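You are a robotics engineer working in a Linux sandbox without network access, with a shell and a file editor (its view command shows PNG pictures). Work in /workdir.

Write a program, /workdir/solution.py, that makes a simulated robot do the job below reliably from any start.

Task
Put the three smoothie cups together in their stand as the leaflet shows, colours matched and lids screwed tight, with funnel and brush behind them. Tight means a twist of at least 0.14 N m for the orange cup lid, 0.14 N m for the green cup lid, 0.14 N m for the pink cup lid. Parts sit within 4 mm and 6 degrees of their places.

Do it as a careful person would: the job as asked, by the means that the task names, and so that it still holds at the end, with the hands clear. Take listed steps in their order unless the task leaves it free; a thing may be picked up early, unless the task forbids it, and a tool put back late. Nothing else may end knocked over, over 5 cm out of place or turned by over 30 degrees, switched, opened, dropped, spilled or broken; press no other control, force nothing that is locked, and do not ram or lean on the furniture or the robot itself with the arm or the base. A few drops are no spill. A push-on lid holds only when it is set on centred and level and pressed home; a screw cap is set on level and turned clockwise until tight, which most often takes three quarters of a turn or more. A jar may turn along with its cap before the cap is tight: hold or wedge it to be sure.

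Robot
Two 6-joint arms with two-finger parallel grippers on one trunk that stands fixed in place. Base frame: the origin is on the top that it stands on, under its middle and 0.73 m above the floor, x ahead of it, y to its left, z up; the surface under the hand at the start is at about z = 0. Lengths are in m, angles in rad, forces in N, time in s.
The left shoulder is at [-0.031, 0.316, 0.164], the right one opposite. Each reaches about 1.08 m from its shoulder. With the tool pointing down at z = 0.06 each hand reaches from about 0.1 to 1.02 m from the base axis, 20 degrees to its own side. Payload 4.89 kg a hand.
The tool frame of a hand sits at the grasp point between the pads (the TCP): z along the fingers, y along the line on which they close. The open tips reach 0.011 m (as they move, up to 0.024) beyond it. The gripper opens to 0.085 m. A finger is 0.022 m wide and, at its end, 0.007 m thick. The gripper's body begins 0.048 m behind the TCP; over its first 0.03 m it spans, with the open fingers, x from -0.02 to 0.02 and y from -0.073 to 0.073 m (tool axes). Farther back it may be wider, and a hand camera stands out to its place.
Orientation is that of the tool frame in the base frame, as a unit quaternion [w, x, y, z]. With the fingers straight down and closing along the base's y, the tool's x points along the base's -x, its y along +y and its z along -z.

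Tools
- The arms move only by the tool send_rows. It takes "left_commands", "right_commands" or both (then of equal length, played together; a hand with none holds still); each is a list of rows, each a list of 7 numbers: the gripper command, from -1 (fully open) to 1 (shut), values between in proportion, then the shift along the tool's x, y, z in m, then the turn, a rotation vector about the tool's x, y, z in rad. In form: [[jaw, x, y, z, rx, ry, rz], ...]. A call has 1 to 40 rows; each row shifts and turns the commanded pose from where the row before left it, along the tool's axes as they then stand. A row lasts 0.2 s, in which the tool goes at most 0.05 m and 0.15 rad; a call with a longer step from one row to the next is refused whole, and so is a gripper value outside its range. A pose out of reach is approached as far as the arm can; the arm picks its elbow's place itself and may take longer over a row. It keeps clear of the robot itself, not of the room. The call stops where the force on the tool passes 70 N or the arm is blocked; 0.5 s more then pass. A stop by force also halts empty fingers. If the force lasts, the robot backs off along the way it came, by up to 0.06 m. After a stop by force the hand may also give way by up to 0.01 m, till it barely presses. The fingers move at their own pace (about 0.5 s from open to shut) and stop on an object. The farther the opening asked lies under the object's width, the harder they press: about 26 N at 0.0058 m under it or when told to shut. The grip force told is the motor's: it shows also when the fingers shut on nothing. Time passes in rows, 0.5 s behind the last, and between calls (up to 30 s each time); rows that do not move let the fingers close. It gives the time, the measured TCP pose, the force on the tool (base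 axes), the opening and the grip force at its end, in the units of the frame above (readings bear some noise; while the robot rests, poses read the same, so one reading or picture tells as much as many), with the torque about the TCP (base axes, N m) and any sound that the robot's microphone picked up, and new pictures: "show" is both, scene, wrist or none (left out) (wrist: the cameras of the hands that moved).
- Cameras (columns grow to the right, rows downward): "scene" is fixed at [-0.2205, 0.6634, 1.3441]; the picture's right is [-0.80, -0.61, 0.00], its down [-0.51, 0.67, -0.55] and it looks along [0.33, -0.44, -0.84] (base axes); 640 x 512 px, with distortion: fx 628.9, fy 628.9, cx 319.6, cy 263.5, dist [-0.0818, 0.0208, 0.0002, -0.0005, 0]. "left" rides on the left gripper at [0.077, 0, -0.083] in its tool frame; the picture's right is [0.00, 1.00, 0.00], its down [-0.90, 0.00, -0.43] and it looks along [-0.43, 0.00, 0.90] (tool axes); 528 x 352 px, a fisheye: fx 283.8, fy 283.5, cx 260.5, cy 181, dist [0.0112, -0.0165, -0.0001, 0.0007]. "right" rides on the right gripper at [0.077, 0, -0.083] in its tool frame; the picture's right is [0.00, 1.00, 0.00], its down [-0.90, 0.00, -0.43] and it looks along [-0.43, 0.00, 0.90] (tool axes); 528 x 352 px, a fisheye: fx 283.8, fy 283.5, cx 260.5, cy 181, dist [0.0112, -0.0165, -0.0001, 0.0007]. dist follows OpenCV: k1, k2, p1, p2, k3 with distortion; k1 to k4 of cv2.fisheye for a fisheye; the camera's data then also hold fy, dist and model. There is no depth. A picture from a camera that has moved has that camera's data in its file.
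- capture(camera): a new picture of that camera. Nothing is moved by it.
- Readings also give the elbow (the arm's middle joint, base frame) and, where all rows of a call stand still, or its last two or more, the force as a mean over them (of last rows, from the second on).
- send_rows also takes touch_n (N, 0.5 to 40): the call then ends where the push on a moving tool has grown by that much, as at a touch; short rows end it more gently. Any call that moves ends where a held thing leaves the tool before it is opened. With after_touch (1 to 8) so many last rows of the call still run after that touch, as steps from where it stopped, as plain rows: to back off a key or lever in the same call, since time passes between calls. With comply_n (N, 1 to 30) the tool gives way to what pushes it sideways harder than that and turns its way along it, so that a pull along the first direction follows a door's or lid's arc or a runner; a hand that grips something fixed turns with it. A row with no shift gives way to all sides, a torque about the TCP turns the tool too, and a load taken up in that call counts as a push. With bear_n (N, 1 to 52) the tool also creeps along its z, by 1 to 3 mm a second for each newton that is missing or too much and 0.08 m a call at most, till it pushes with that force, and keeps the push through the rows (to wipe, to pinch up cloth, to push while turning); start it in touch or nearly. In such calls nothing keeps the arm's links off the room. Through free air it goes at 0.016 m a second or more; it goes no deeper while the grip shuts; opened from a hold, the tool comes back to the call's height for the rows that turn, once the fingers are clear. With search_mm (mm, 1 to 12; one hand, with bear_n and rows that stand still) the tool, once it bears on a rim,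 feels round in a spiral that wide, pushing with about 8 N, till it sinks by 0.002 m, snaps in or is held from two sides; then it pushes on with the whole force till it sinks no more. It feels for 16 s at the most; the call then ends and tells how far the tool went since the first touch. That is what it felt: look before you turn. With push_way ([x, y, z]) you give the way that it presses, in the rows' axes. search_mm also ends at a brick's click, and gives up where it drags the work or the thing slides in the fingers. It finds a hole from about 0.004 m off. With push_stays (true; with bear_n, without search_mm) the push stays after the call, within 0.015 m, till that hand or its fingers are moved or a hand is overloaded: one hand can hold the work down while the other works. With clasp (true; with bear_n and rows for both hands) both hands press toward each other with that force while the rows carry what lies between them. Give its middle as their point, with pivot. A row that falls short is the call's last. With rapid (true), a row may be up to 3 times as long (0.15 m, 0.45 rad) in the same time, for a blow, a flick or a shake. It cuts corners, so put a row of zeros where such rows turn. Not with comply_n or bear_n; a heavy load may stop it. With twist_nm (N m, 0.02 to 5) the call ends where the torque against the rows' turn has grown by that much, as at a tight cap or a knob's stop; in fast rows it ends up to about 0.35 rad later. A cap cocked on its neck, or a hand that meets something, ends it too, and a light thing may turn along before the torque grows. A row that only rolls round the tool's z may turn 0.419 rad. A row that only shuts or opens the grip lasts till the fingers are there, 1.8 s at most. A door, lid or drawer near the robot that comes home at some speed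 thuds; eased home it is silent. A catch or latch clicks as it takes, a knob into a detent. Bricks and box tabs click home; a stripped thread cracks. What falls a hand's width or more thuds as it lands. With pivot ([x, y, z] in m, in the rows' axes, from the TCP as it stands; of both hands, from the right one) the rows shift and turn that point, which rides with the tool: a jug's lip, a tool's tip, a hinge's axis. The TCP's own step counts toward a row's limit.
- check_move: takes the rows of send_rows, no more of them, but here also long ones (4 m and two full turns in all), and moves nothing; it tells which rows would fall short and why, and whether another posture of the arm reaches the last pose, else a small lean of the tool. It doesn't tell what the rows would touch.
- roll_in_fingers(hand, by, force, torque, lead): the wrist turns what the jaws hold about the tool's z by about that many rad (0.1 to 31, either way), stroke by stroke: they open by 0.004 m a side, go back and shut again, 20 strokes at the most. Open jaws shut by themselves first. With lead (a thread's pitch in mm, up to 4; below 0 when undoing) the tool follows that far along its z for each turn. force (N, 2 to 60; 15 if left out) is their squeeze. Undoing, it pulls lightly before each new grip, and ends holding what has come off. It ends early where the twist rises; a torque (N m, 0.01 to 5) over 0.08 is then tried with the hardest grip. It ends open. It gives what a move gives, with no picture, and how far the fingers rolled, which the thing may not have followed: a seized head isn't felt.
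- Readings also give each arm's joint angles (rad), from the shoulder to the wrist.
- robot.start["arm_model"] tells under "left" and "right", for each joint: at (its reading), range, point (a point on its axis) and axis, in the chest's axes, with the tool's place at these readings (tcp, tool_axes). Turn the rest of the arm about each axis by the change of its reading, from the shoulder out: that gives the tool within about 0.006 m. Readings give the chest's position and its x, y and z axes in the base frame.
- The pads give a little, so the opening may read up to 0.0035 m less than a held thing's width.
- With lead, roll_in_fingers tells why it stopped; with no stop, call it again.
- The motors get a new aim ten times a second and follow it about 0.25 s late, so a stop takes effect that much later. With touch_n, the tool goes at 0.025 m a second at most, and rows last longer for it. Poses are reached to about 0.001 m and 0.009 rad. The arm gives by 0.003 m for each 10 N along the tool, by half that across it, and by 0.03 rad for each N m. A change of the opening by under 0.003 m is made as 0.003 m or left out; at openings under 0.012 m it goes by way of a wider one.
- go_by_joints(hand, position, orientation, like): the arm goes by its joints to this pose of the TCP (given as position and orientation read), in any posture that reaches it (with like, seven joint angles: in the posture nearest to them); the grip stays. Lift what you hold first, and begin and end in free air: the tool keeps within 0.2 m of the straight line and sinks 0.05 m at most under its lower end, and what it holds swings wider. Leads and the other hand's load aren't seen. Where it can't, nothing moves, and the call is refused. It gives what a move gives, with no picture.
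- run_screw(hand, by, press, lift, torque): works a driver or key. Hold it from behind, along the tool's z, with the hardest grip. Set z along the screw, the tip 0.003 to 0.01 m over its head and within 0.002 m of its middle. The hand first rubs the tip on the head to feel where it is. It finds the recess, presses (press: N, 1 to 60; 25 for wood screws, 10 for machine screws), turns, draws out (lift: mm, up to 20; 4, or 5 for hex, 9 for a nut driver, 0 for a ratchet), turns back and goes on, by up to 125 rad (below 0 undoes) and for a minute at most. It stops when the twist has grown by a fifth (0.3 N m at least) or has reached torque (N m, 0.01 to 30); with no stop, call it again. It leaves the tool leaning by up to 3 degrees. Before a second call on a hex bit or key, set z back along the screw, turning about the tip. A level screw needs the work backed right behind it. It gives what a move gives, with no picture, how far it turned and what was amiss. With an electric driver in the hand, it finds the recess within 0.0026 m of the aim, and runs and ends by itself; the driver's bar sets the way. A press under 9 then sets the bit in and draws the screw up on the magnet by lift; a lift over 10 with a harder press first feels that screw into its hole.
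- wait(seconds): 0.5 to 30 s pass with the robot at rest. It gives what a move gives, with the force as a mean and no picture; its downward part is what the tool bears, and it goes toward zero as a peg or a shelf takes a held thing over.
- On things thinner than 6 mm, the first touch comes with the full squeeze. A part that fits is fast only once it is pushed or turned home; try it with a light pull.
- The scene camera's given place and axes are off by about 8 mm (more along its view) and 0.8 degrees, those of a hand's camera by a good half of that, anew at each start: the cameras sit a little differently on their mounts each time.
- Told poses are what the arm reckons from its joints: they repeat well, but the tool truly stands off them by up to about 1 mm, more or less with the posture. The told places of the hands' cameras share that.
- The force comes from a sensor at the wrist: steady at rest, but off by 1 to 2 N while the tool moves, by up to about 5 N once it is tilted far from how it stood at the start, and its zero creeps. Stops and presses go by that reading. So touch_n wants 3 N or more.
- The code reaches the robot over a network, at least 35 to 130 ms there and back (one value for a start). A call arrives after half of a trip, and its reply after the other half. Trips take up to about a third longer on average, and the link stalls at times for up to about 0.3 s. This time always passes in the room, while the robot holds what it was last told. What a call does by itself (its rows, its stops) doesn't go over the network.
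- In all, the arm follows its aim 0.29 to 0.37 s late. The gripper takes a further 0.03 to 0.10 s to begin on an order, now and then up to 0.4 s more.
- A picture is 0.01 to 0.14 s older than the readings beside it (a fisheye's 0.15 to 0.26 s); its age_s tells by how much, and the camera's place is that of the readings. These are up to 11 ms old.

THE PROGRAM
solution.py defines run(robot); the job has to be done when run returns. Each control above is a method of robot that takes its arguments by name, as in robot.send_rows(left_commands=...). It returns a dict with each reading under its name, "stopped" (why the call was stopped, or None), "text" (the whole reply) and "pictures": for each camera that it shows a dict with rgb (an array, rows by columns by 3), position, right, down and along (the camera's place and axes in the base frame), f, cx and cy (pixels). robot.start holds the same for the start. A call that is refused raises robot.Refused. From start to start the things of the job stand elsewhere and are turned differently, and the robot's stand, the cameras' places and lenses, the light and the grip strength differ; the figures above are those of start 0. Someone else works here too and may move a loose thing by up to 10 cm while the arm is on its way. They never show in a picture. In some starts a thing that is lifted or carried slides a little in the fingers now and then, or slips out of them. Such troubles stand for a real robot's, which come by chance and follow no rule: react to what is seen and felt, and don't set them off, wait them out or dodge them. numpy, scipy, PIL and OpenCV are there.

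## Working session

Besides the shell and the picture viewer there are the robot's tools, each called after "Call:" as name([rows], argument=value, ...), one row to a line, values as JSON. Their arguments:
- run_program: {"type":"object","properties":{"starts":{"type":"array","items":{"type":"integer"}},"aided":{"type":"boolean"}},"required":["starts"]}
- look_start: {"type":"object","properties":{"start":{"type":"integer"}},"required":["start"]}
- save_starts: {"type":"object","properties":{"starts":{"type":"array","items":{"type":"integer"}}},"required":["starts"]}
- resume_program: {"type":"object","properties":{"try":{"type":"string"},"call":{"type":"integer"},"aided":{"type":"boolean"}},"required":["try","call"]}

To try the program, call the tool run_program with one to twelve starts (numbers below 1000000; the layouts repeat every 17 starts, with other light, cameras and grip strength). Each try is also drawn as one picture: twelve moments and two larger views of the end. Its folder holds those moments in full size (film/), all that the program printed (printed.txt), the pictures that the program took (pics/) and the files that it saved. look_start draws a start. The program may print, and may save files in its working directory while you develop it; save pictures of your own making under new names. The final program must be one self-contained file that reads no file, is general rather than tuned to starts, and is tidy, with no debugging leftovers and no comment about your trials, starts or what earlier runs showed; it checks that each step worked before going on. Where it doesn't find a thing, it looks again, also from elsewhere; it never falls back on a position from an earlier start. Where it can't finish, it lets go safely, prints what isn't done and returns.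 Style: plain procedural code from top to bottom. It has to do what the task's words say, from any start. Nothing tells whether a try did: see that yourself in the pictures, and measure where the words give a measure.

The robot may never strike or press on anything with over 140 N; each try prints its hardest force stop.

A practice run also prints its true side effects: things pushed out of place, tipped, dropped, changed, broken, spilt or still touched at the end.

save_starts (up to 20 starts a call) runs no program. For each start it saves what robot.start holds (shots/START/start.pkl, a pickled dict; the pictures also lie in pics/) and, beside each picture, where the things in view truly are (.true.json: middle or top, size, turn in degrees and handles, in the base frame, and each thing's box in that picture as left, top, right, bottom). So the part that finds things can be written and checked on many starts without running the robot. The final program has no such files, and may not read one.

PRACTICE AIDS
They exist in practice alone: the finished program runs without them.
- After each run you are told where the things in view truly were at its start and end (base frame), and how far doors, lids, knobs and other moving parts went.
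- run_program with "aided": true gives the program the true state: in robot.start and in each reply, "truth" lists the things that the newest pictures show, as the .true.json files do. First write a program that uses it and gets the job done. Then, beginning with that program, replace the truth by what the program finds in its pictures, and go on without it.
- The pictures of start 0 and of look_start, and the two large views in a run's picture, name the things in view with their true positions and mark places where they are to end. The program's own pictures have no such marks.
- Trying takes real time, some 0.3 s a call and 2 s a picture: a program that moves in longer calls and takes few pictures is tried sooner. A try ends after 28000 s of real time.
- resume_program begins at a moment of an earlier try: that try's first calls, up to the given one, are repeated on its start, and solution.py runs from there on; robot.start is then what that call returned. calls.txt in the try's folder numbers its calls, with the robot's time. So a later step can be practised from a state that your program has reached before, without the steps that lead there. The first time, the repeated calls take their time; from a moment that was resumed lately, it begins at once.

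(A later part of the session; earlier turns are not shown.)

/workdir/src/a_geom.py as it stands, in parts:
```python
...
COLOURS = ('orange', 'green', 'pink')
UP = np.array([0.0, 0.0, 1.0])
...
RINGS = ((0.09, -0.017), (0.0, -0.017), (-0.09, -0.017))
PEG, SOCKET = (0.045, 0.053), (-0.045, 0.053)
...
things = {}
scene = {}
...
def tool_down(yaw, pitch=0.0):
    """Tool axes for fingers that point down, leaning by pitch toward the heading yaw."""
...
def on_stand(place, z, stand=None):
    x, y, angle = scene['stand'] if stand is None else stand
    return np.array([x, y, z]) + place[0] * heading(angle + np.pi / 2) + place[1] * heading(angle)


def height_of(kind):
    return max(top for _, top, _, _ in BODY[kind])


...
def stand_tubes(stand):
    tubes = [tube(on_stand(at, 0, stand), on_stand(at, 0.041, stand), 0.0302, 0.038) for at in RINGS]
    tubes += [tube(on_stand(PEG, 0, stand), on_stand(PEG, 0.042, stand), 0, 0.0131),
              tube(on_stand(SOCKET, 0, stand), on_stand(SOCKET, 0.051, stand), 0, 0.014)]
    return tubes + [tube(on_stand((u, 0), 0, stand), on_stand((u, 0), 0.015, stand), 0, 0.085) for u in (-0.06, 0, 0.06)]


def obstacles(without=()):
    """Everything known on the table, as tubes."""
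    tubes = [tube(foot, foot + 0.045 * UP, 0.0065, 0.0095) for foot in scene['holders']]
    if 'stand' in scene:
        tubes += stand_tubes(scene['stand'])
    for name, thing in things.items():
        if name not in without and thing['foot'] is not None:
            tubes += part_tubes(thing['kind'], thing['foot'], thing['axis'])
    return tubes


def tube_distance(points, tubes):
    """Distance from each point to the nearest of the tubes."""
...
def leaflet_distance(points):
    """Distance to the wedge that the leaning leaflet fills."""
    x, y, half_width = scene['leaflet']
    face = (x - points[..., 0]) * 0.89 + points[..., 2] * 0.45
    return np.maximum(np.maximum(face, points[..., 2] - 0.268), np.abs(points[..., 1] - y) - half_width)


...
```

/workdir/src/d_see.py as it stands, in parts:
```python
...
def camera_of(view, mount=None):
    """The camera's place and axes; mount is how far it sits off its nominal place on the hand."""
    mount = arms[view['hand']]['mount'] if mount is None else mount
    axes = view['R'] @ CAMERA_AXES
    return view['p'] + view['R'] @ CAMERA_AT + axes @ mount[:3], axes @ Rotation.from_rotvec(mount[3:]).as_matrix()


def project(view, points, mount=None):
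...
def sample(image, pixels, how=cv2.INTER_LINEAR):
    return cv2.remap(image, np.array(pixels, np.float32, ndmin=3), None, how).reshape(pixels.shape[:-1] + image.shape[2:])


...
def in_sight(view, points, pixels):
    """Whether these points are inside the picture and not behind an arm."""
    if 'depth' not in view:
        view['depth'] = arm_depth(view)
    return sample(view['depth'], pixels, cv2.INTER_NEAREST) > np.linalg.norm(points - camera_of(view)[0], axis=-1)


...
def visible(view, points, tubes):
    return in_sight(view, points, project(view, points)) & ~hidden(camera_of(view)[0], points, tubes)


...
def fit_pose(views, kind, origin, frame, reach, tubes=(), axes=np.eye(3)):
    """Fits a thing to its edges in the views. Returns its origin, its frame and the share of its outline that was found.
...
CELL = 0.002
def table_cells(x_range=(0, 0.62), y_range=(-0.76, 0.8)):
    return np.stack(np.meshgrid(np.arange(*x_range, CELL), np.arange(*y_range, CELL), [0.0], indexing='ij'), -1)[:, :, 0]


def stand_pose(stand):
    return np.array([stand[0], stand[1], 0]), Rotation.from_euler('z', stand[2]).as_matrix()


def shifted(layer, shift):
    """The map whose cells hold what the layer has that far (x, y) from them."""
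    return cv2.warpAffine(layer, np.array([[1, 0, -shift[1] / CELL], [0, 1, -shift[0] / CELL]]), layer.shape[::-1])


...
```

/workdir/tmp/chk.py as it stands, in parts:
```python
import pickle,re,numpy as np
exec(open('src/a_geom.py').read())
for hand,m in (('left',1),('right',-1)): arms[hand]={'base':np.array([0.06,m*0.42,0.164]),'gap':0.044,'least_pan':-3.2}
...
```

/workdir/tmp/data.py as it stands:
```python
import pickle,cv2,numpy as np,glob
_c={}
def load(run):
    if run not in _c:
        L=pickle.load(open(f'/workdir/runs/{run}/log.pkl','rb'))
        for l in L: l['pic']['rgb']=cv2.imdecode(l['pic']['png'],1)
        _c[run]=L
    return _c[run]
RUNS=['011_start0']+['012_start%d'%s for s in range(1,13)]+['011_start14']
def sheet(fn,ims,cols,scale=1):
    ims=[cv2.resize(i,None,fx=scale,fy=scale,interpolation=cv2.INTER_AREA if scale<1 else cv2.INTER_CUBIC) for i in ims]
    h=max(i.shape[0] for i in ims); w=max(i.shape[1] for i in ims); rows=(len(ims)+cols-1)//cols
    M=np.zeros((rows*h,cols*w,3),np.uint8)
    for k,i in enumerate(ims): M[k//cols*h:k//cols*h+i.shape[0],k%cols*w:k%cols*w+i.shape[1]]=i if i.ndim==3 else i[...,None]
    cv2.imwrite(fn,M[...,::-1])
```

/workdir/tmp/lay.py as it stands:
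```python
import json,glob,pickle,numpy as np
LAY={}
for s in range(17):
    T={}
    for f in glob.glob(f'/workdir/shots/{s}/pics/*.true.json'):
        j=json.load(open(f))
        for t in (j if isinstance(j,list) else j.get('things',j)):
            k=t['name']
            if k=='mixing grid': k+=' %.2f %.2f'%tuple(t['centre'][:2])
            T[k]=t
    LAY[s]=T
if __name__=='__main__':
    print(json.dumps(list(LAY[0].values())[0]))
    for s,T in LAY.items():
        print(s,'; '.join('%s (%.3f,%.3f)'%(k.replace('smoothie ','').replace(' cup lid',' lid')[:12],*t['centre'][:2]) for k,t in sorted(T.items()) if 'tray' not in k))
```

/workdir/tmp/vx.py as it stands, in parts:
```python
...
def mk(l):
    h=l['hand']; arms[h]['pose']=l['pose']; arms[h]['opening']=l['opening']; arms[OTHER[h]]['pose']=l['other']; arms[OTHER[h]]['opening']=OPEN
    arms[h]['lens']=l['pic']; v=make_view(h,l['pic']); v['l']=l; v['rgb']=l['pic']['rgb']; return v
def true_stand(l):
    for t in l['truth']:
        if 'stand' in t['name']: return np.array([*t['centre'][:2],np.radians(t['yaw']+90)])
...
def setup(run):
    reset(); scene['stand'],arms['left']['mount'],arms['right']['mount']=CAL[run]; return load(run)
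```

View /workdir/tmp/a.png

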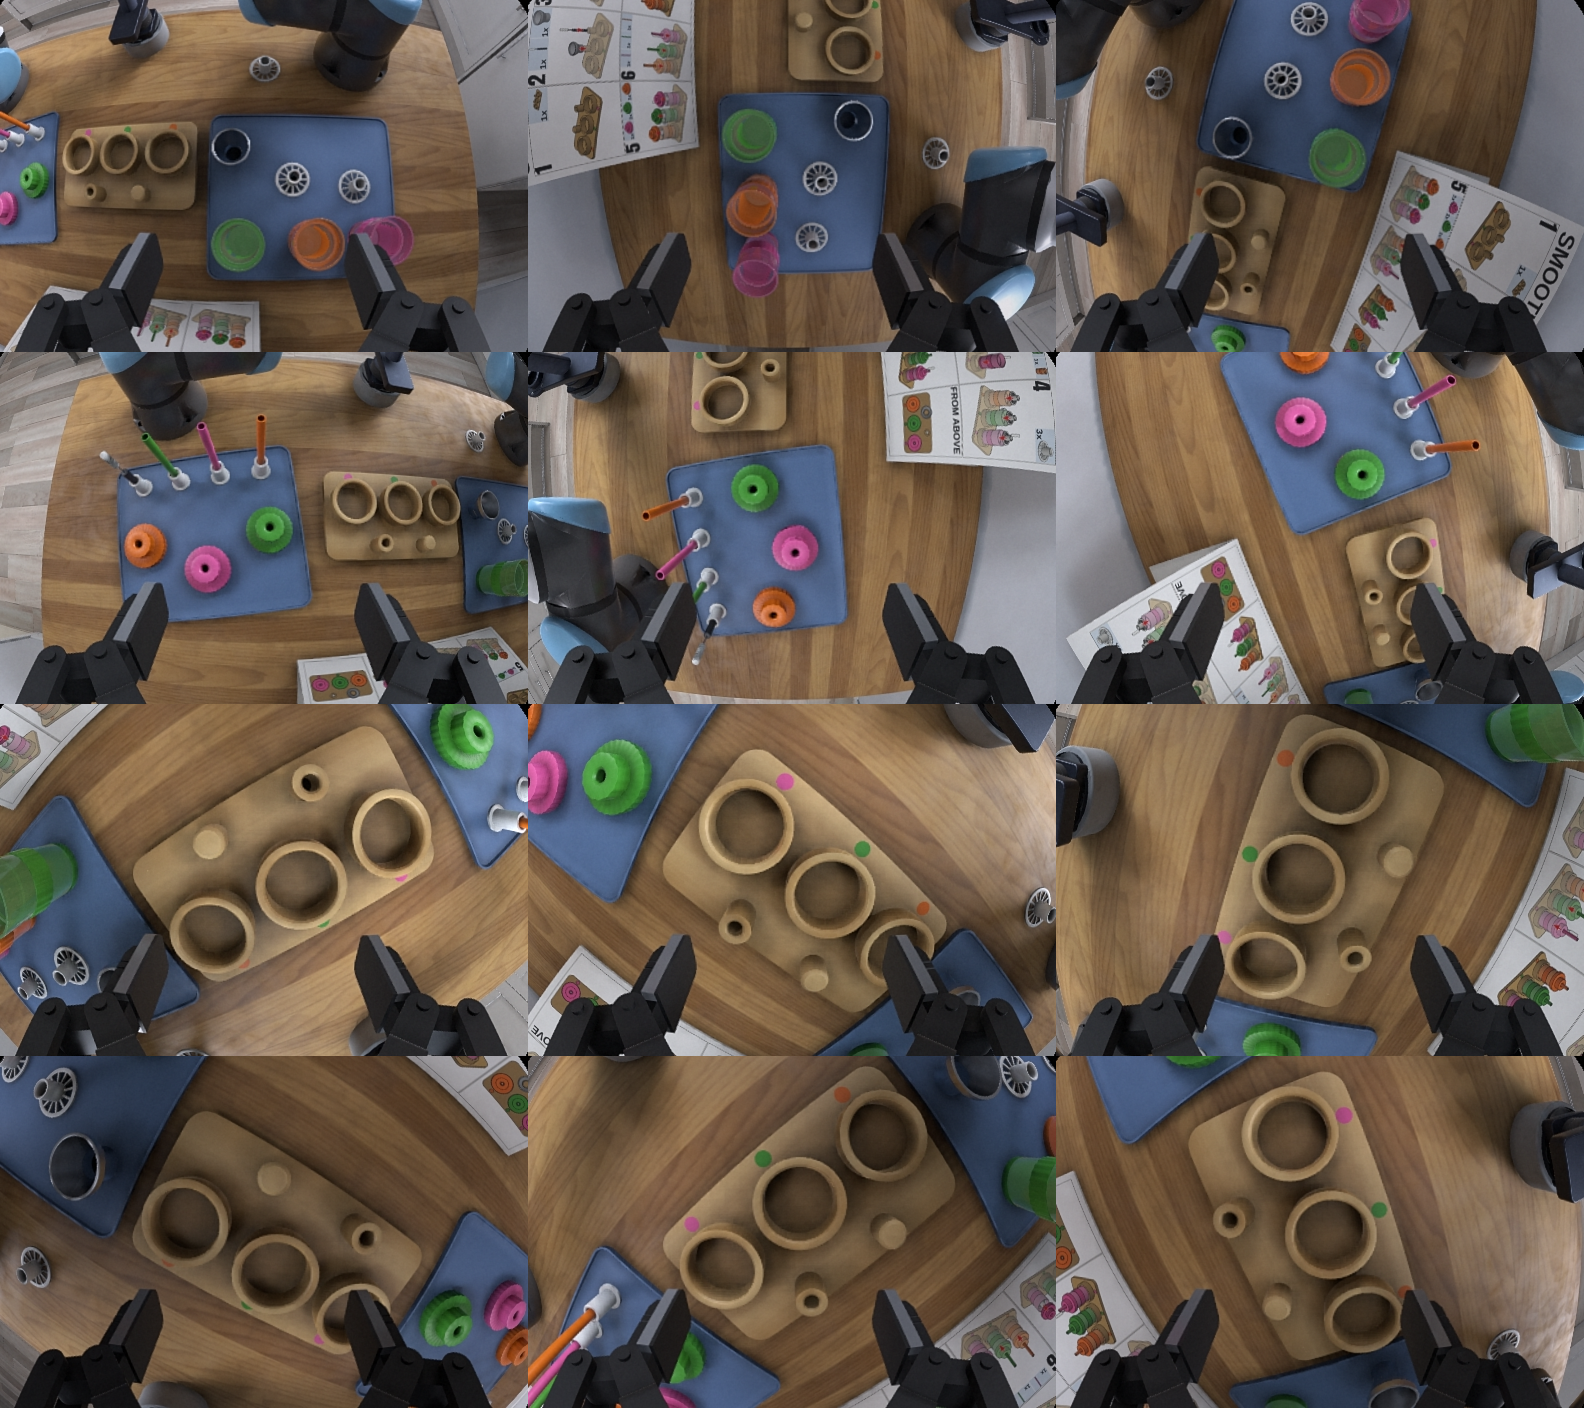

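View /workdir/start0/pics/000_scene.png

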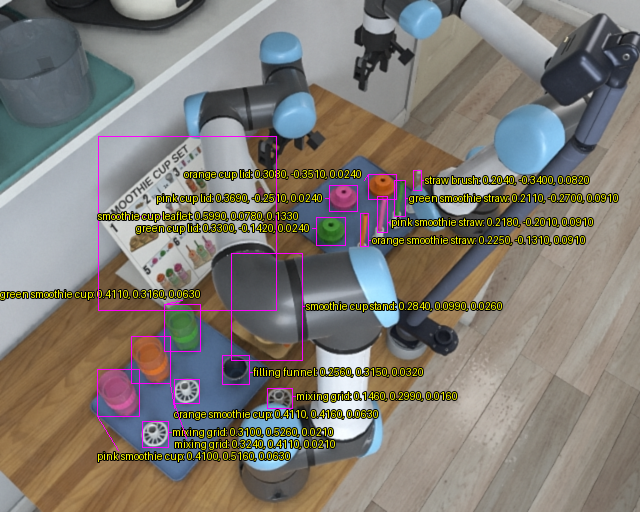

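```bash
cd /workdir && cat tmp/t_hand.py tmp/t_hand2.py tmp/moves.py tmp/t_det.py tmp/t_cal.py; python - <<'E'
import sys; sys.path.insert(0,'tmp')
from lay import LAY
print([t for k,t in LAY[6].items() if 'hopper' in k])
import pickle,numpy as np
for s in range(17):
    st=pickle.load(open(f'shots/{s}/start.pkl','rb'))
    print(s,st['left_position'],st['right_position'],[ (t['centre'],t['size'],t['yaw']) for k,t in LAY[s].items() if 'tray' in k or 'leaflet' in k])
E
```

```text
import sys; sys.path.insert(0,'tmp')
from vx import *
R={}
for run in RUNS[int(sys.argv[1])::2]:
    L=setup(run)
    for i,l in enumerate(L[:-1]):
        tag,_,n=l['tag'].partition(' ')
        if tag!='above' or not L[i-1]['tag'].startswith('grip'): continue
        g=mk(L[i-1]); v=mk(l); t0=l['things'][n]; t1=L[i+1]['things'][n]; kind=t0['kind']; h=height_of(kind)
        scene['holders']=[x['foot'] for x in L[12]['things'].values() if x['kind'] in('straw','brush')]
        things.clear(); things.update(l['things'])
        f,F,q0=fit_pose([g],kind,t0['foot']+[0.001,-0.001,0],np.eye(3),[.004,.004,0,0,0,0],obstacles([n]))
        hold=(g['R'].T@(f-g['p']),g['R'].T@F); tt=time.time()
        f1,F1,q=fit_pose([v],kind,v['p']+v['R']@hold[0],v['R']@hold[1],[0.014,0.0007,0.014,0,0.16,0],(),v['R'])
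        tt=time.time()-tt
        tilt=np.degrees(Rotation.from_matrix(hold[1]@(v['R'].T@F1).T).as_rotvec()[1])
        c0=v['p']+v['R']@(hold[0]+hold[1][:,2]*h/2); c1=f1+F1[:,2]*h/2; c=t1['centre']
        H=tool_down(np.arctan2(-v['R'][1,0],-v['R'][0,0])).T
        e0,e1=H@(c0-c)*1000,H@(c1-c)*1000; slid=np.linalg.norm(e0)>2.2 or t1['tilt']>1
        R.setdefault(kind,[]).append((slid,q0,q,*e0,*e1,tilt,*(H@(f1-(v['p']+v['R']@hold[0]))*1000),tt))
        if slid or np.linalg.norm(e1)>2.5 or abs(tilt)>2: print(run,i,n,'q %.2f %.2f'%(q0,q),'kept',e0.round(1),'free',e1.round(1),'tilt %.1f true %d'%(tilt,t1['tilt']))
pickle.dump(R,open('tmp/hand%s.pkl'%sys.argv[1],'wb'))
import pickle,numpy as np
np.set_printoptions(precision=2,suppress=True,linewidth=190)
A,B=[pickle.load(open('tmp/hand%d.pkl'%i,'rb')) for i in (0,1)]
for k in A:
    x=np.array(A[k]+B[k]); x=x[x[:,0]==0]
    print(k,len(x),'q grip',np.percentile(x[:,1],[0,50]),'q above',np.percentile(x[:,2],[0,10,50]),'t',x[:,-1].mean().round(2))
    print('   kept',x[:,3:6].mean(0),x[:,3:6].std(0),'free',x[:,6:9].mean(0),x[:,6:9].std(0),'tilt',x[:,9].mean().round(2),x[:,9].std().round(2),'foot diff',x[:,10:13].mean(0),x[:,10:13].std(0))
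import sys; sys.path.insert(0,'tmp')
from data import *
for run in (sys.argv[1:] or RUNS):
    L=pickle.load(open(f'/workdir/runs/{run}/log.pkl','rb')); last={}; out=[]
    for i,l in enumerate(L):
        for t in l['truth']:
            n=t['name']; c=np.array(t['centre'])
            if 'tray' in n: continue
            if 'grid' in n:
                G=last.setdefault('G',[])
                if not any(np.linalg.norm(c-g)<0.004 for g in G):
                    if len(G)>=3 and c[2]<0.03 and 'grip' not in l['tag']: out.append((i,l['tag'],'grid at',t['centre']))
                    G.append(c)
                continue
            if n in last and np.linalg.norm(c-last[n][0])>0.004 and not (l['held'] and all(w in n for w in l['held'].split())):
                if not (c[2]>0.1 and 'lid' in n and np.linalg.norm((c-last[n][0])[:2])<0.004): out.append((last[n][1],i,l['tag'],n,((c-last[n][0])*1000).round().tolist()))
            last[n]=(c,i)
    print(run,out)
import sys; sys.path.insert(0,'tmp')
from vx import *
NAMES=[f'{c} {k}' for k in('cup','lid','straw') for c in COLOURS]+['brush','grid 1','funnel']
R={}
for run in RUNS[int(sys.argv[1])::2]:
    L=setup(run); TH=L[12]['things']; V=[mk(l) for l in L[:12]]; maps={}; t0=time.time()
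    for n in NAMES:
        kind=TH[n]['kind']; things[n]=dict(kind=kind,colour=TH[n]['colour'] or 'white',foot=None)
        true=[t['foot'] for m,t in TH.items() if m==n or kind=='grid'==t['kind']]; hit=0
        for s,p in likely_places(maps,V,n,5 if kind in('grid','funnel') else 3):
            d=min(np.linalg.norm((p-f)[:2]) for f in true)
            near=sorted(V,key=lambda v:np.linalg.norm(camera_of(v)[0]-p))
            near=[v for v in near if in_sight(v,p[None,None]+0.03*UP,project(v,p[None,None]+0.03*UP))[0,0]][:4]
            if not near: continue
            f,a,q=fit_part(near,kind,p,UP,[.005,.005,.003,0,0,0],(5,2.5,2))
            e=min(true,key=lambda t:np.linalg.norm(t-f))-f
            R.setdefault(kind,[]).append((d<0.012,s,q,d*1000,*(e*1000),len(near))); hit+=d<0.012
        if hit<len(true): print('missed',run,n)
    print(run,'%.0fs'%(time.time()-t0),flush=True)
pickle.dump(R,open('tmp/det%s.pkl'%sys.argv[1],'wb'))
import sys; sys.path.insert(0,'tmp')
from vx import *
for run in RUNS:
    reset(); L=load(run); t0=time.time()
    V=[mk(l) for l in L if l['tag'] in('survey','calib')]; T=true_stand(L[7])
    q0=calibrate(V[:6]); q=calibrate(V); e=scene['stand']-T
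    print(run,'fit %.2f %.2f err mm'%(q0,q),(e[:2]*1000).round(1),arms['left']['mount'],arms['right']['mount'],'%.1fs'%(time.time()-t0))
    CAL[run]=(scene['stand'],arms['left']['mount'],arms['right']['mount'])
pickle.dump(CAL,open('tmp/cal.pkl','wb'))
[{'name': 'feed hopper', 'centre': [0.465, 0.608, 0.767], 'size': [0.11, 0.11, 0.044], 'yaw': 90.0, 'tilt': 0, 'foot_top_z': [0.745, 0.789]}]
0 [0.3863, -0.0416, 0.343] [0.3971, -0.3961, 0.321] [([0.599, 0.078, 0.133], [0.42, 0.193, 0.265], -88.0)]
1 [0.5599, 0.5949, 0.3494] [0.2464, -0.3002, 0.2548] [([0.285, -0.225, 0.025], [0.32, 0.28, 0.05], -92.0)]
2 [0.469, -0.0725, 0.2602] [0.4139, -0.4569, 0.2566] [([0.584, 0.001, 0.133], [0.42, 0.193, 0.265], -90.0)]
3 [0.3829, -0.0659, 0.2954] [0.3764, -0.4162, 0.2803] [([0.312, -0.332, 0.025], [0.32, 0.28, 0.05], -82.0)]
4 [0.4445, 0.7918, 0.3615] [0.5229, -0.2024, 0.333] [([0.313, -0.117, 0.025], [0.32, 0.28, 0.05], -90.0)]
5 [0.4739, -0.0305, 0.2801] [0.2273, -0.315, 0.3569] [([0.545, 0.025, 0.133], [0.42, 0.193, 0.265], -91.0)]
6 [0.4826, 0.7513, 0.3975] [0.5675, -0.2988, 0.2767] []
7 [0.4031, 0.6513, 0.3841] [0.5632, -0.2851, 0.31] []
8 [0.4728, -0.0411, 0.2866] [0.2849, -0.3796, 0.288] [([0.607, 0.104, 0.133], [0.42, 0.193, 0.265], -87.0)]
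9 [0.5464, 0.6365, 0.3237] [0.3477, -0.323, 0.3429] [([0.274, -0.195, 0.025], [0.32, 0.28, 0.05], -86.0)]
10 [0.4612, 0.4375, 0.3337] [0.6533, -0.2821, 0.2718] [([0.336, 0.417, 0.005], [0.32, 0.28, 0.009], -91.0)]
11 [0.4524, 0.7838, 0.3018] [0.6289, -0.3408, 0.3461] [([0.33, 0.515, 0.005], [0.32, 0.28, 0.009], -90.0)]
12 [0.4132, 0.6268, 0.3434] [0.5315, -0.3556, 0.3336] [([0.333, 0.526, 0.005], [0.32, 0.28, 0.009], -91.0)]
13 [0.5668, 0.6007, 0.3616] [0.2278, -0.3149, 0.2866] [([0.313, -0.25, 0.025], [0.32, 0.28, 0.05], -94.0)]
14 [0.3965, 0.6384, 0.3671] [0.4925, -0.2691, 0.3166] [([0.327, -0.141, 0.025], [0.32, 0.28, 0.05], -88.0)]
15 [0.3908, 0.6512, 0.3737] [0.6359, -0.3268, 0.3329] [([0.33, 0.515, 0.005], [0.32, 0.28, 0.009], -90.0)]
16 [0.3863, -0.0315, 0.3355] [0.2699, -0.2792, 0.3046] [([0.277, -0.228, 0.025], [0.32, 0.28, 0.05], -94.0)]
```

```bash
cd /workdir && cat > src/e_parts.py <<'E'


# ---------------------------------------------------------------- the parts

TRAY_Z = 0.005
SHADES = COLOURS + ('white',)
# Where a part shows its colour: (height, inner radius, outer radius).
PATCHES = {'cup': [(0.02, 0, 0.028), (0.06, 0, 0.03), (0.11, 0, 0.032)],
           'lid': [(0.01, 0, 0.036), (0.03, 0, 0.036)],
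           'straw': [(0.06, 0, 0.005), (0.11, 0, 0.005), (0.16, 0, 0.005)],
           'brush': [(0.11, 0, 0.005), (0.13, 0, 0.005), (0.15, 0, 0.005)],
           'funnel': [(0.054, 0.025, 0.03)], 'grid': [(0.004, 0, 0.029), (0.004, 0.022, 0.029)]}


def colour_map(views, points):
    """The colour shares at these points, weighted toward the views that see them steeply and from near by."""
    total, weights = 0, 1
    for view in views:
        pixels, ray = project(view, points), camera_of(view)[0] - points
        weight = (in_sight(view, points, pixels) * np.maximum(ray[..., 2], 0) ** 2 / np.sum(ray ** 2, -1) ** 2.5)[..., None]
        total, weights = total + weight * sample(view['colours'], pixels), weights + weight
    return total / weights


def ring_mean(layer, inner, outer):
    distance = np.linalg.norm(np.mgrid[-25:26, -25:26], axis=0) * CELL
    ring = (distance >= inner) & (distance <= outer)
    return cv2.filter2D(layer, -1, ring / ring.sum())


def part_map(views, cells, name):
    """For each cell, how well the colours in the views fit this part standing upright there."""
    scores = []
    for z, inner, outer in PATCHES[things[name]['kind']]:
        layer = colour_map(views, cells + z * UP)[..., SHADES.index(things[name]['colour'])]
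        scores.append(ring_mean(layer, inner, outer) - ring_mean(layer, outer + 0.004, outer + 0.012))
    return (np.mean(scores, 0) + np.min(scores, 0)) / 2


def vacant(cells, name):
    """The cells where nothing else is known to stand."""
    free = (leaflet_distance(cells) > 0.01) & (tube_distance(cells, stand_tubes(scene['stand'])) > 0)
    for other, thing in things.items():
        if other != name and thing['foot'] is not None:
            free &= np.linalg.norm((cells - thing['foot'])[..., :2], axis=-1) > 0.04
    return free


def best_views(views, point, count):
    """The views that show this point from nearest by."""
    views = [view for view in views if visible(view, point[None], ())[0]]
    return sorted(views, key=lambda view: np.linalg.norm(camera_of(view)[0] - point))[:count]


def fit_standing(views, name, foot, reach):
    """Fits a part that stands upright near this foot. Returns its foot and the share of its outline that was found."""
    kind = things[name]['kind']
    foot, _, share = fit_pose(views, kind, foot, np.eye(3), [reach, reach, 0, 0, 0, 0], obstacles([name]))
    return foot, share


def find_part(views, name, cells):
    """How sure the views are of the likeliest place of a loose part among these cells, and that place."""
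    cells = cells + TRAY_Z * UP
    score = part_map(views, cells, name) * vacant(cells, name)
    best = 0, None
    for _ in range(3):
        place, colour = cells.reshape(-1, 3)[score.argmax()], score.max()
        near = best_views(views, place + height_of(things[name]['kind']) * UP, 3)
        if near and colour > best[0]:
            foot, share = fit_standing(near, name, place, 0.008)
            best = max(best, (colour * share, foot), key=lambda pair: pair[0])
        score[np.linalg.norm(cells - place, axis=-1) < 0.025] = 0
    return best


def find_leaflet(views):
    """The front edge (x), middle (y) and half width of the leaflet's foot, or None if it isn't clearly seen."""
    cells = table_cells((0.3, 0.66), (-0.6, 0.7))
    white = colour_map(views, cells)[..., 3]
    edge = cv2.blur(shifted(white, (0.02, 0)) - shifted(white, (-0.02, 0)), (int(0.42 / CELL), int(0.04 / CELL)))
    x, y, _ = cells.reshape(-1, 3)[edge.argmax()]
    return edge.max(), x, y
E
cat > tmp/t_det.py <<'E'
import sys; sys.path.insert(0,'tmp')
from vx import *
NAMES=[f'{c} {k}' for k in('cup','straw','lid') for c in COLOURS]+['brush','funnel','grid 1','grid 2','grid 3']
R={}
for run in RUNS[int(sys.argv[1])::2]:
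    L=setup(run); TH=L[12]['things']; V=[mk(l) for l in L[:12]]; t0=time.time()
    lf=[t for l in L for t in l['truth'] if 'leaflet' in t['name']][0]
    s,x,y=find_leaflet(V); out='leaf %.2f dx %.3f dy %.3f yaw %d|'%(s,x-lf['centre'][0],y-lf['centre'][1],lf['yaw']+90)
    scene['leaflet']=(lf['centre'][0]-0.105,lf['centre'][1],0.22)
    for n in NAMES: things[n]=dict(kind=TH[n]['kind'],colour=TH[n]['colour'] or 'white',foot=None,axis=UP)
    cells=table_cells((0,0.56),(-0.62,0.8))
    for n in NAMES:
        kind=TH[n]['kind']
        true=[t['foot'] for m,t in TH.items() if m==n or kind=='grid'==t['kind']]
        s,f=find_part(V,n,cells)
        e=min(np.linalg.norm((t-f)[:2]) for t in true) if f is not None else 1
        things[n]['foot']=f; s2=find_part(V,n,cells)[0]
        if e<0.01: 
            things['x']=dict(things[n]); s2=find_part(V,n,cells)[0]; del things['x']
        else: things[n]['foot']=None
        R.setdefault(kind,[]).append((e<0.01,s,e*1000,s2))
        out+=' %s %.2f(%.2f)%s'%(n[0]+kind[0],s,s2,'' if e<0.004 else ' E%d'%(e*1000))
    print(run,out,'%.0fs'%(time.time()-t0),flush=True)
E
export OMP_NUM_THREADS=1; (timeout 550 python tmp/t_det.py 0 > tmp/o1.txt 2>&1 &  timeout 550 python tmp/t_det.py 1 > tmp/o2.txt 2>&1; wait); cat tmp/o1.txt tmp/o2.txt
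```

```text
011_start0 leaf 0.79 dx -0.095 dy 0.004 yaw 2| oc 0.39(0.19) gc 0.41(0.20) pc 0.30(0.18) os 0.48(0.15) gs 0.40(0.10) ps 0.42(0.17) ol 0.79(0.18) gl 0.71(0.09) pl 0.86(0.19) bb 0.41(0.08) ff 0.80(0.17) gg 0.73(0.70) gg 0.70(0.29) gg 0.29(0.08) 41s
012_start2 leaf 0.79 dx -0.094 dy 0.001 yaw 0| oc 0.41(0.10) gc 0.46(0.23) pc 0.47(0.18) os 0.53(0.07) gs 0.55(0.15) ps 0.57(0.16) ol 0.71(0.06) gl 0.76(0.06) pl 0.84(0.13) bb 0.29(0.15) E9 ff 0.62(0.17) gg 0.70(0.60) gg 0.60(0.30) gg 0.30(0.06) E5 41s
012_start4 leaf 0.68 dx -0.096 dy 0.009 yaw 3| oc 0.25(0.25) E774 gc 0.41(0.06) pc 0.17(0.17) E776 os 0.56(0.18) gs 0.47(0.04) ps 0.50(0.13) ol 0.62(0.21) gl 0.53(0.21) pl 0.54(0.19) bb 0.41(0.13) ff 0.49(0.17) gg 0.54(0.44) gg 0.44(0.44) gg 0.44(0.10) E4 38s
012_start6 leaf 0.84 dx -0.093 dy 0.005 yaw 0| oc 0.23(0.23) E770 gc 0.39(0.10) pc 0.19(0.19) E781 os 0.52(0.20) gs 0.42(0.07) ps 0.51(0.17) ol 0.89(0.17) gl 0.56(0.12) pl 0.80(0.19) bb 0.38(0.10) ff 0.74(0.19) gg 0.67(0.55) gg 0.55(0.54) gg 0.54(0.08) 39s
012_start8 leaf 0.74 dx -0.097 dy 0.004 yaw 3| oc 0.37(0.21) gc 0.39(0.16) pc 0.26(0.19) os 0.55(0.13) gs 0.47(0.12) ps 0.54(0.18) ol 0.80(0.18) gl 0.68(0.22) pl 0.86(0.18) bb 0.48(0.12) ff 0.79(0.18) gg 0.69(0.65) gg 0.65(0.30) gg 0.30(0.09) E4 45s
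012_start10 leaf 0.88 dx -0.093 dy 0.004 yaw 0| oc 0.37(0.21) gc 0.39(0.13) pc 0.28(0.18) os 0.55(0.13) gs 0.36(0.11) ps 0.53(0.13) ol 0.77(0.19) gl 0.67(0.10) pl 0.80(0.23) bb 0.44(0.09) ff 0.68(0.12) gg 0.68(0.56) gg 0.56(0.29) gg 0.29(0.05) 42s
012_start12 leaf 0.81 dx -0.095 dy 0.006 yaw 1| oc 0.26(0.26) E787 gc 0.39(0.10) pc 0.21(0.21) E812 os 0.55(0.21) gs 0.53(0.06) ps 0.56(0.22) ol 0.80(0.19) gl 0.60(0.14) pl 0.76(0.18) bb 0.36(0.13) ff 0.63(0.14) gg 0.67(0.56) gg 0.56(0.55) gg 0.55(0.12) 39s
012_start1 leaf 0.76 dx -0.094 dy 0.003 yaw 1| oc 0.35(0.17) gc 0.38(0.08) pc 0.35(0.20) os 0.52(0.13) gs 0.35(0.07) ps 0.50(0.16) ol 0.79(0.13) gl 0.67(0.08) pl 0.80(0.21) bb 0.35(0.22) E8 ff 0.59(0.24) gg 0.69(0.68) gg 0.68(0.32) gg 0.32(0.09) E5 41s
012_start3 leaf 0.84 dx -0.095 dy -0.001 yaw 2| oc 0.36(0.12) gc 0.45(0.16) pc 0.48(0.16) os 0.40(0.11) gs 0.52(0.16) ps 0.52(0.15) ol 0.72(0.14) gl 0.74(0.05) pl 0.80(0.15) bb 0.37(0.09) ff 0.47(0.12) gg 0.66(0.59) gg 0.59(0.36) gg 0.36(0.05) 41s
012_start5 leaf 0.76 dx -0.095 dy 0.003 yaw -1| oc 0.36(0.13) gc 0.41(0.16) pc 0.29(0.16) os 0.48(0.12) gs 0.40(0.09) ps 0.41(0.12) ol 0.74(0.11) gl 0.68(0.11) pl 0.85(0.22) bb 0.33(0.16) ff 0.62(0.17) gg 0.69(0.69) gg 0.69(0.35) gg 0.35(0.05) 43s
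012_start7 leaf 0.73 dx -0.094 dy 0.001 yaw -1| oc 0.22(0.22) E777 gc 0.35(0.11) pc 0.22(0.22) E793 os 0.52(0.20) gs 0.52(0.10) ps 0.56(0.20) ol 0.88(0.18) gl 0.62(0.19) pl 0.81(0.24) bb 0.38(0.12) ff 0.38(0.11) gg 0.38(0.38) E6 gg 0.38(0.30) gg 0.30(0.11) 40s
012_start9 leaf 0.77 dx -0.095 dy 0.004 yaw 0| oc 0.33(0.20) gc 0.39(0.09) pc 0.21(0.21) E763 os 0.53(0.12) gs 0.36(0.07) ps 0.50(0.16) ol 0.81(0.19) gl 0.64(0.14) pl 0.79(0.21) bb 0.39(0.11) ff 0.53(0.23) gg 0.59(0.56) gg 0.56(0.36) gg 0.36(0.08) 41s
012_start11 leaf 0.87 dx -0.094 dy 0.005 yaw 0| oc 0.28(0.21) gc 0.43(0.07) pc 0.22(0.22) E773 os 0.54(0.23) gs 0.48(0.08) ps 0.42(0.18) ol 0.85(0.23) gl 0.64(0.14) pl 0.75(0.18) bb 0.45(0.18) ff 0.62(0.18) gg 0.59(0.58) gg 0.58(0.53) gg 0.53(0.12) 41s
011_start14 leaf 0.79 dx -0.095 dy 0.007 yaw 2| oc 0.25(0.25) E750 gc 0.40(0.09) pc 0.23(0.23) E771 os 0.58(0.18) gs 0.51(0.07) ps 0.58(0.17) ol 0.90(0.22) gl 0.60(0.19) pl 0.84(0.19) bb 0.41(0.13) ff 0.65(0.19) gg 0.66(0.58) gg 0.58(0.45) gg 0.45(0.12) 38s
```

```bash
cd /workdir && python - <<'E'
s=open('src/a_geom.py').read()
s=s.replace("    if 'stand' in scene:\n","    if 'stand' in scene and 'stand' not in without:\n")
open('src/a_geom.py','w').write(s)
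E
cat > tmp/t_seat.py <<'E'
import sys; sys.path.insert(0,'tmp')
from vx import *
R={}
ring=dict(zip(COLOURS,RINGS))
for run in RUNS[int(sys.argv[1])::2]:
    L=setup(run); rng=np.random.default_rng(0)
    for i,l in enumerate(L[:-1]):
        tag,_,n=l['tag'].partition(' ')
        if tag not in('above','placed','screw'): continue
        v=mk(l); T=L[i+1]['things']; things.clear(); things.update(T); kind=T[n]['kind']
        H=tool_down(np.arctan2(-v['R'][1,0],-v['R'][0,0])).T
        st=true_stand(l)
        if st is None: continue
        scene['stand']=st
        at=PEG if kind=='funnel' else SOCKET if kind=='brush' else min(RINGS,key=lambda a:np.linalg.norm((on_stand(a,0)-T[n]['foot'])[:2]))
        col=[c for c in COLOURS if ring[c]==at]; d=rng.normal(0,0.0015,2)
        s0=st+[*d,rng.normal(0,0.005)]
        o,F,q=fit_pose([v],'stand',*stand_pose(s0),[.005,.005,0,0,0,.02],obstacles(['stand']))
        e=H@(on_stand(at,0,(o[0],o[1],np.arctan2(F[1,0],F[0,0])))-on_stand(at,0))*1000
        R.setdefault((tag,kind,'stand'),[]).append((q,*e[:2]))
        if tag=='above' and kind in('grid','lid','straw'): m=col[0]+(' lid' if kind=='straw' else ' cup')
        elif tag!='above': m=n
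        else: continue
        o,F,q=fit_pose([v],T[m]['kind'],T[m]['foot']+[*d,0],np.eye(3),[.005,.005,0,0,0,0],obstacles([m]))
        e=H@(o-T[m]['foot'])*1000
        R.setdefault((tag,kind,T[m]['kind']),[]).append((q,*e[:2]))
pickle.dump(R,open('tmp/seat%s.pkl'%sys.argv[1],'wb'))
E
cat > tmp/t_seat2.py <<'E'
import pickle,numpy as np
np.set_printoptions(precision=2,suppress=True,linewidth=190)
A,B=[pickle.load(open('tmp/seat%d.pkl'%i,'rb')) for i in (0,1)]
for k in sorted(A):
    x=np.array(A[k]+B[k]); e=np.hypot(x[:,1],x[:,2])
    print(k,len(x),'q',np.percentile(x[:,0],[0,10,50]),'mean',x[:,1:].mean(0),'std',x[:,1:].std(0),'e50/90/max',np.percentile(e,[50,90,100]))
E
export OMP_NUM_THREADS=1; (timeout 550 python tmp/t_seat.py 0 > tmp/o1.txt 2>&1 &  timeout 550 python tmp/t_seat.py 1 > tmp/o2.txt 2>&1; wait); cat tmp/o1.txt tmp/o2.txt; python tmp/t_seat2.py
```

```text
('above', 'brush', 'stand') 14 q [0.79 0.82 0.87] mean [-0.15 -0.24] std [0.5  0.38] e50/90/max [0.54 0.94 1.31]
('above', 'cup', 'stand') 42 q [0.52 0.65 0.77] mean [ 0.04 -0.12] std [0.43 0.51] e50/90/max [0.6  0.96 1.45]
('above', 'funnel', 'stand') 14 q [0.72 0.77 0.85] mean [0.05 0.13] std [0.5  0.37] e50/90/max [0.53 0.91 1.15]
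('above', 'grid', 'cup') 42 q [0.   0.44 0.6 ] mean [-0.42  0.03] std [1.89 0.59] e50/90/max [0.58 2.06 7.2 ]
('above', 'grid', 'stand') 42 q [0.44 0.59 0.65] mean [-0.1  0. ] std [0.43 0.56] e50/90/max [0.65 1.   1.27]
('above', 'lid', 'cup') 42 q [0.4  0.5  0.68] mean [-0.11 -0.44] std [3.1  1.13] e50/90/max [1.69 6.95 7.72]
('above', 'lid', 'stand') 42 q [0.56 0.62 0.68] mean [ 0.11 -0.09] std [0.51 0.53] e50/90/max [0.61 1.18 1.74]
('above', 'straw', 'lid') 42 q [0.7  0.75 0.83] mean [ 0.32 -0.14] std [0.49 0.48] e50/90/max [0.65 1.15 1.74]
('above', 'straw', 'stand') 42 q [0.58 0.6  0.67] mean [ 0.5  -0.25] std [0.63 0.68] e50/90/max [0.94 1.57 2.24]
('placed', 'brush', 'brush') 14 q [0.5  0.7  0.85] mean [0.27 0.17] std [1.26 0.73] e50/90/max [1.11 2.11 3.48]
('placed', 'brush', 'stand') 14 q [0.82 0.84 0.87] mean [-0.02 -0.17] std [0.53 0.42] e50/90/max [0.58 0.9  1.39]
('placed', 'cup', 'cup') 42 q [0.61 0.66 0.72] mean [ 0.1  -0.07] std [0.39 0.4 ] e50/90/max [0.55 0.82 0.89]
('placed', 'cup', 'stand') 42 q [0.5  0.58 0.71] mean [-0.02 -0.15] std [0.44 0.52] e50/90/max [0.54 1.09 1.37]
('placed', 'funnel', 'funnel') 14 q [0.69 0.75 0.95] mean [-0.3  -0.09] std [0.43 0.42] e50/90/max [0.62 0.87 1.1 ]
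('placed', 'funnel', 'stand') 14 q [0.74 0.78 0.86] mean [0.02 0.09] std [0.57 0.43] e50/90/max [0.64 1.05 1.19]
('placed', 'grid', 'grid') 42 q [0.76 0.79 0.84] mean [-0.01  0.05] std [0.5  0.36] e50/90/max [0.5  1.01 1.32]
('placed', 'grid', 'stand') 42 q [0.46 0.63 0.67] mean [-0.05 -0.04] std [0.48 0.5 ] e50/90/max [0.56 1.02 1.33]
('placed', 'lid', 'lid') 42 q [0.66 0.68 0.77] mean [0.07 0.1 ] std [0.5  0.55] e50/90/max [0.61 1.16 1.36]
('placed', 'lid', 'stand') 42 q [0.56 0.63 0.68] mean [ 0.14 -0.09] std [0.58 0.52] e50/90/max [0.68 1.19 1.52]
('placed', 'straw', 'stand') 28 q [0.58 0.62 0.67] mean [0.28 0.  ] std [0.47 0.59] e50/90/max [0.64 1.16 1.51]
('placed', 'straw', 'straw') 28 q [0.84 0.9  0.95] mean [-0.06  0.14] std [0.47 0.46] e50/90/max [0.61 1.02 1.18]
('screw', 'lid', 'lid') 84 q [0.55 0.63 0.71] mean [0.09 0.1 ] std [0.45 0.61] e50/90/max [0.56 1.21 1.8 ]
('screw', 'lid', 'stand') 84 q [0.42 0.46 0.52] mean [-0.09  0.14] std [0.63 0.5 ] e50/90/max [0.51 1.31 3.05]
```

```bash
cd /workdir && cat > tmp/v1.py <<'E'
import sys; sys.path.insert(0,'tmp')
from data import *
L=load('012_start3')
sheet('tmp/a.png',[L[i]['pic']['rgb'] for i in (12,13,14,16,17,18,20,21,22,32,33,34,44,45,46,69,70,71)],3,0.9)
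E
python tmp/v1.py
```

```text
(no output)
```

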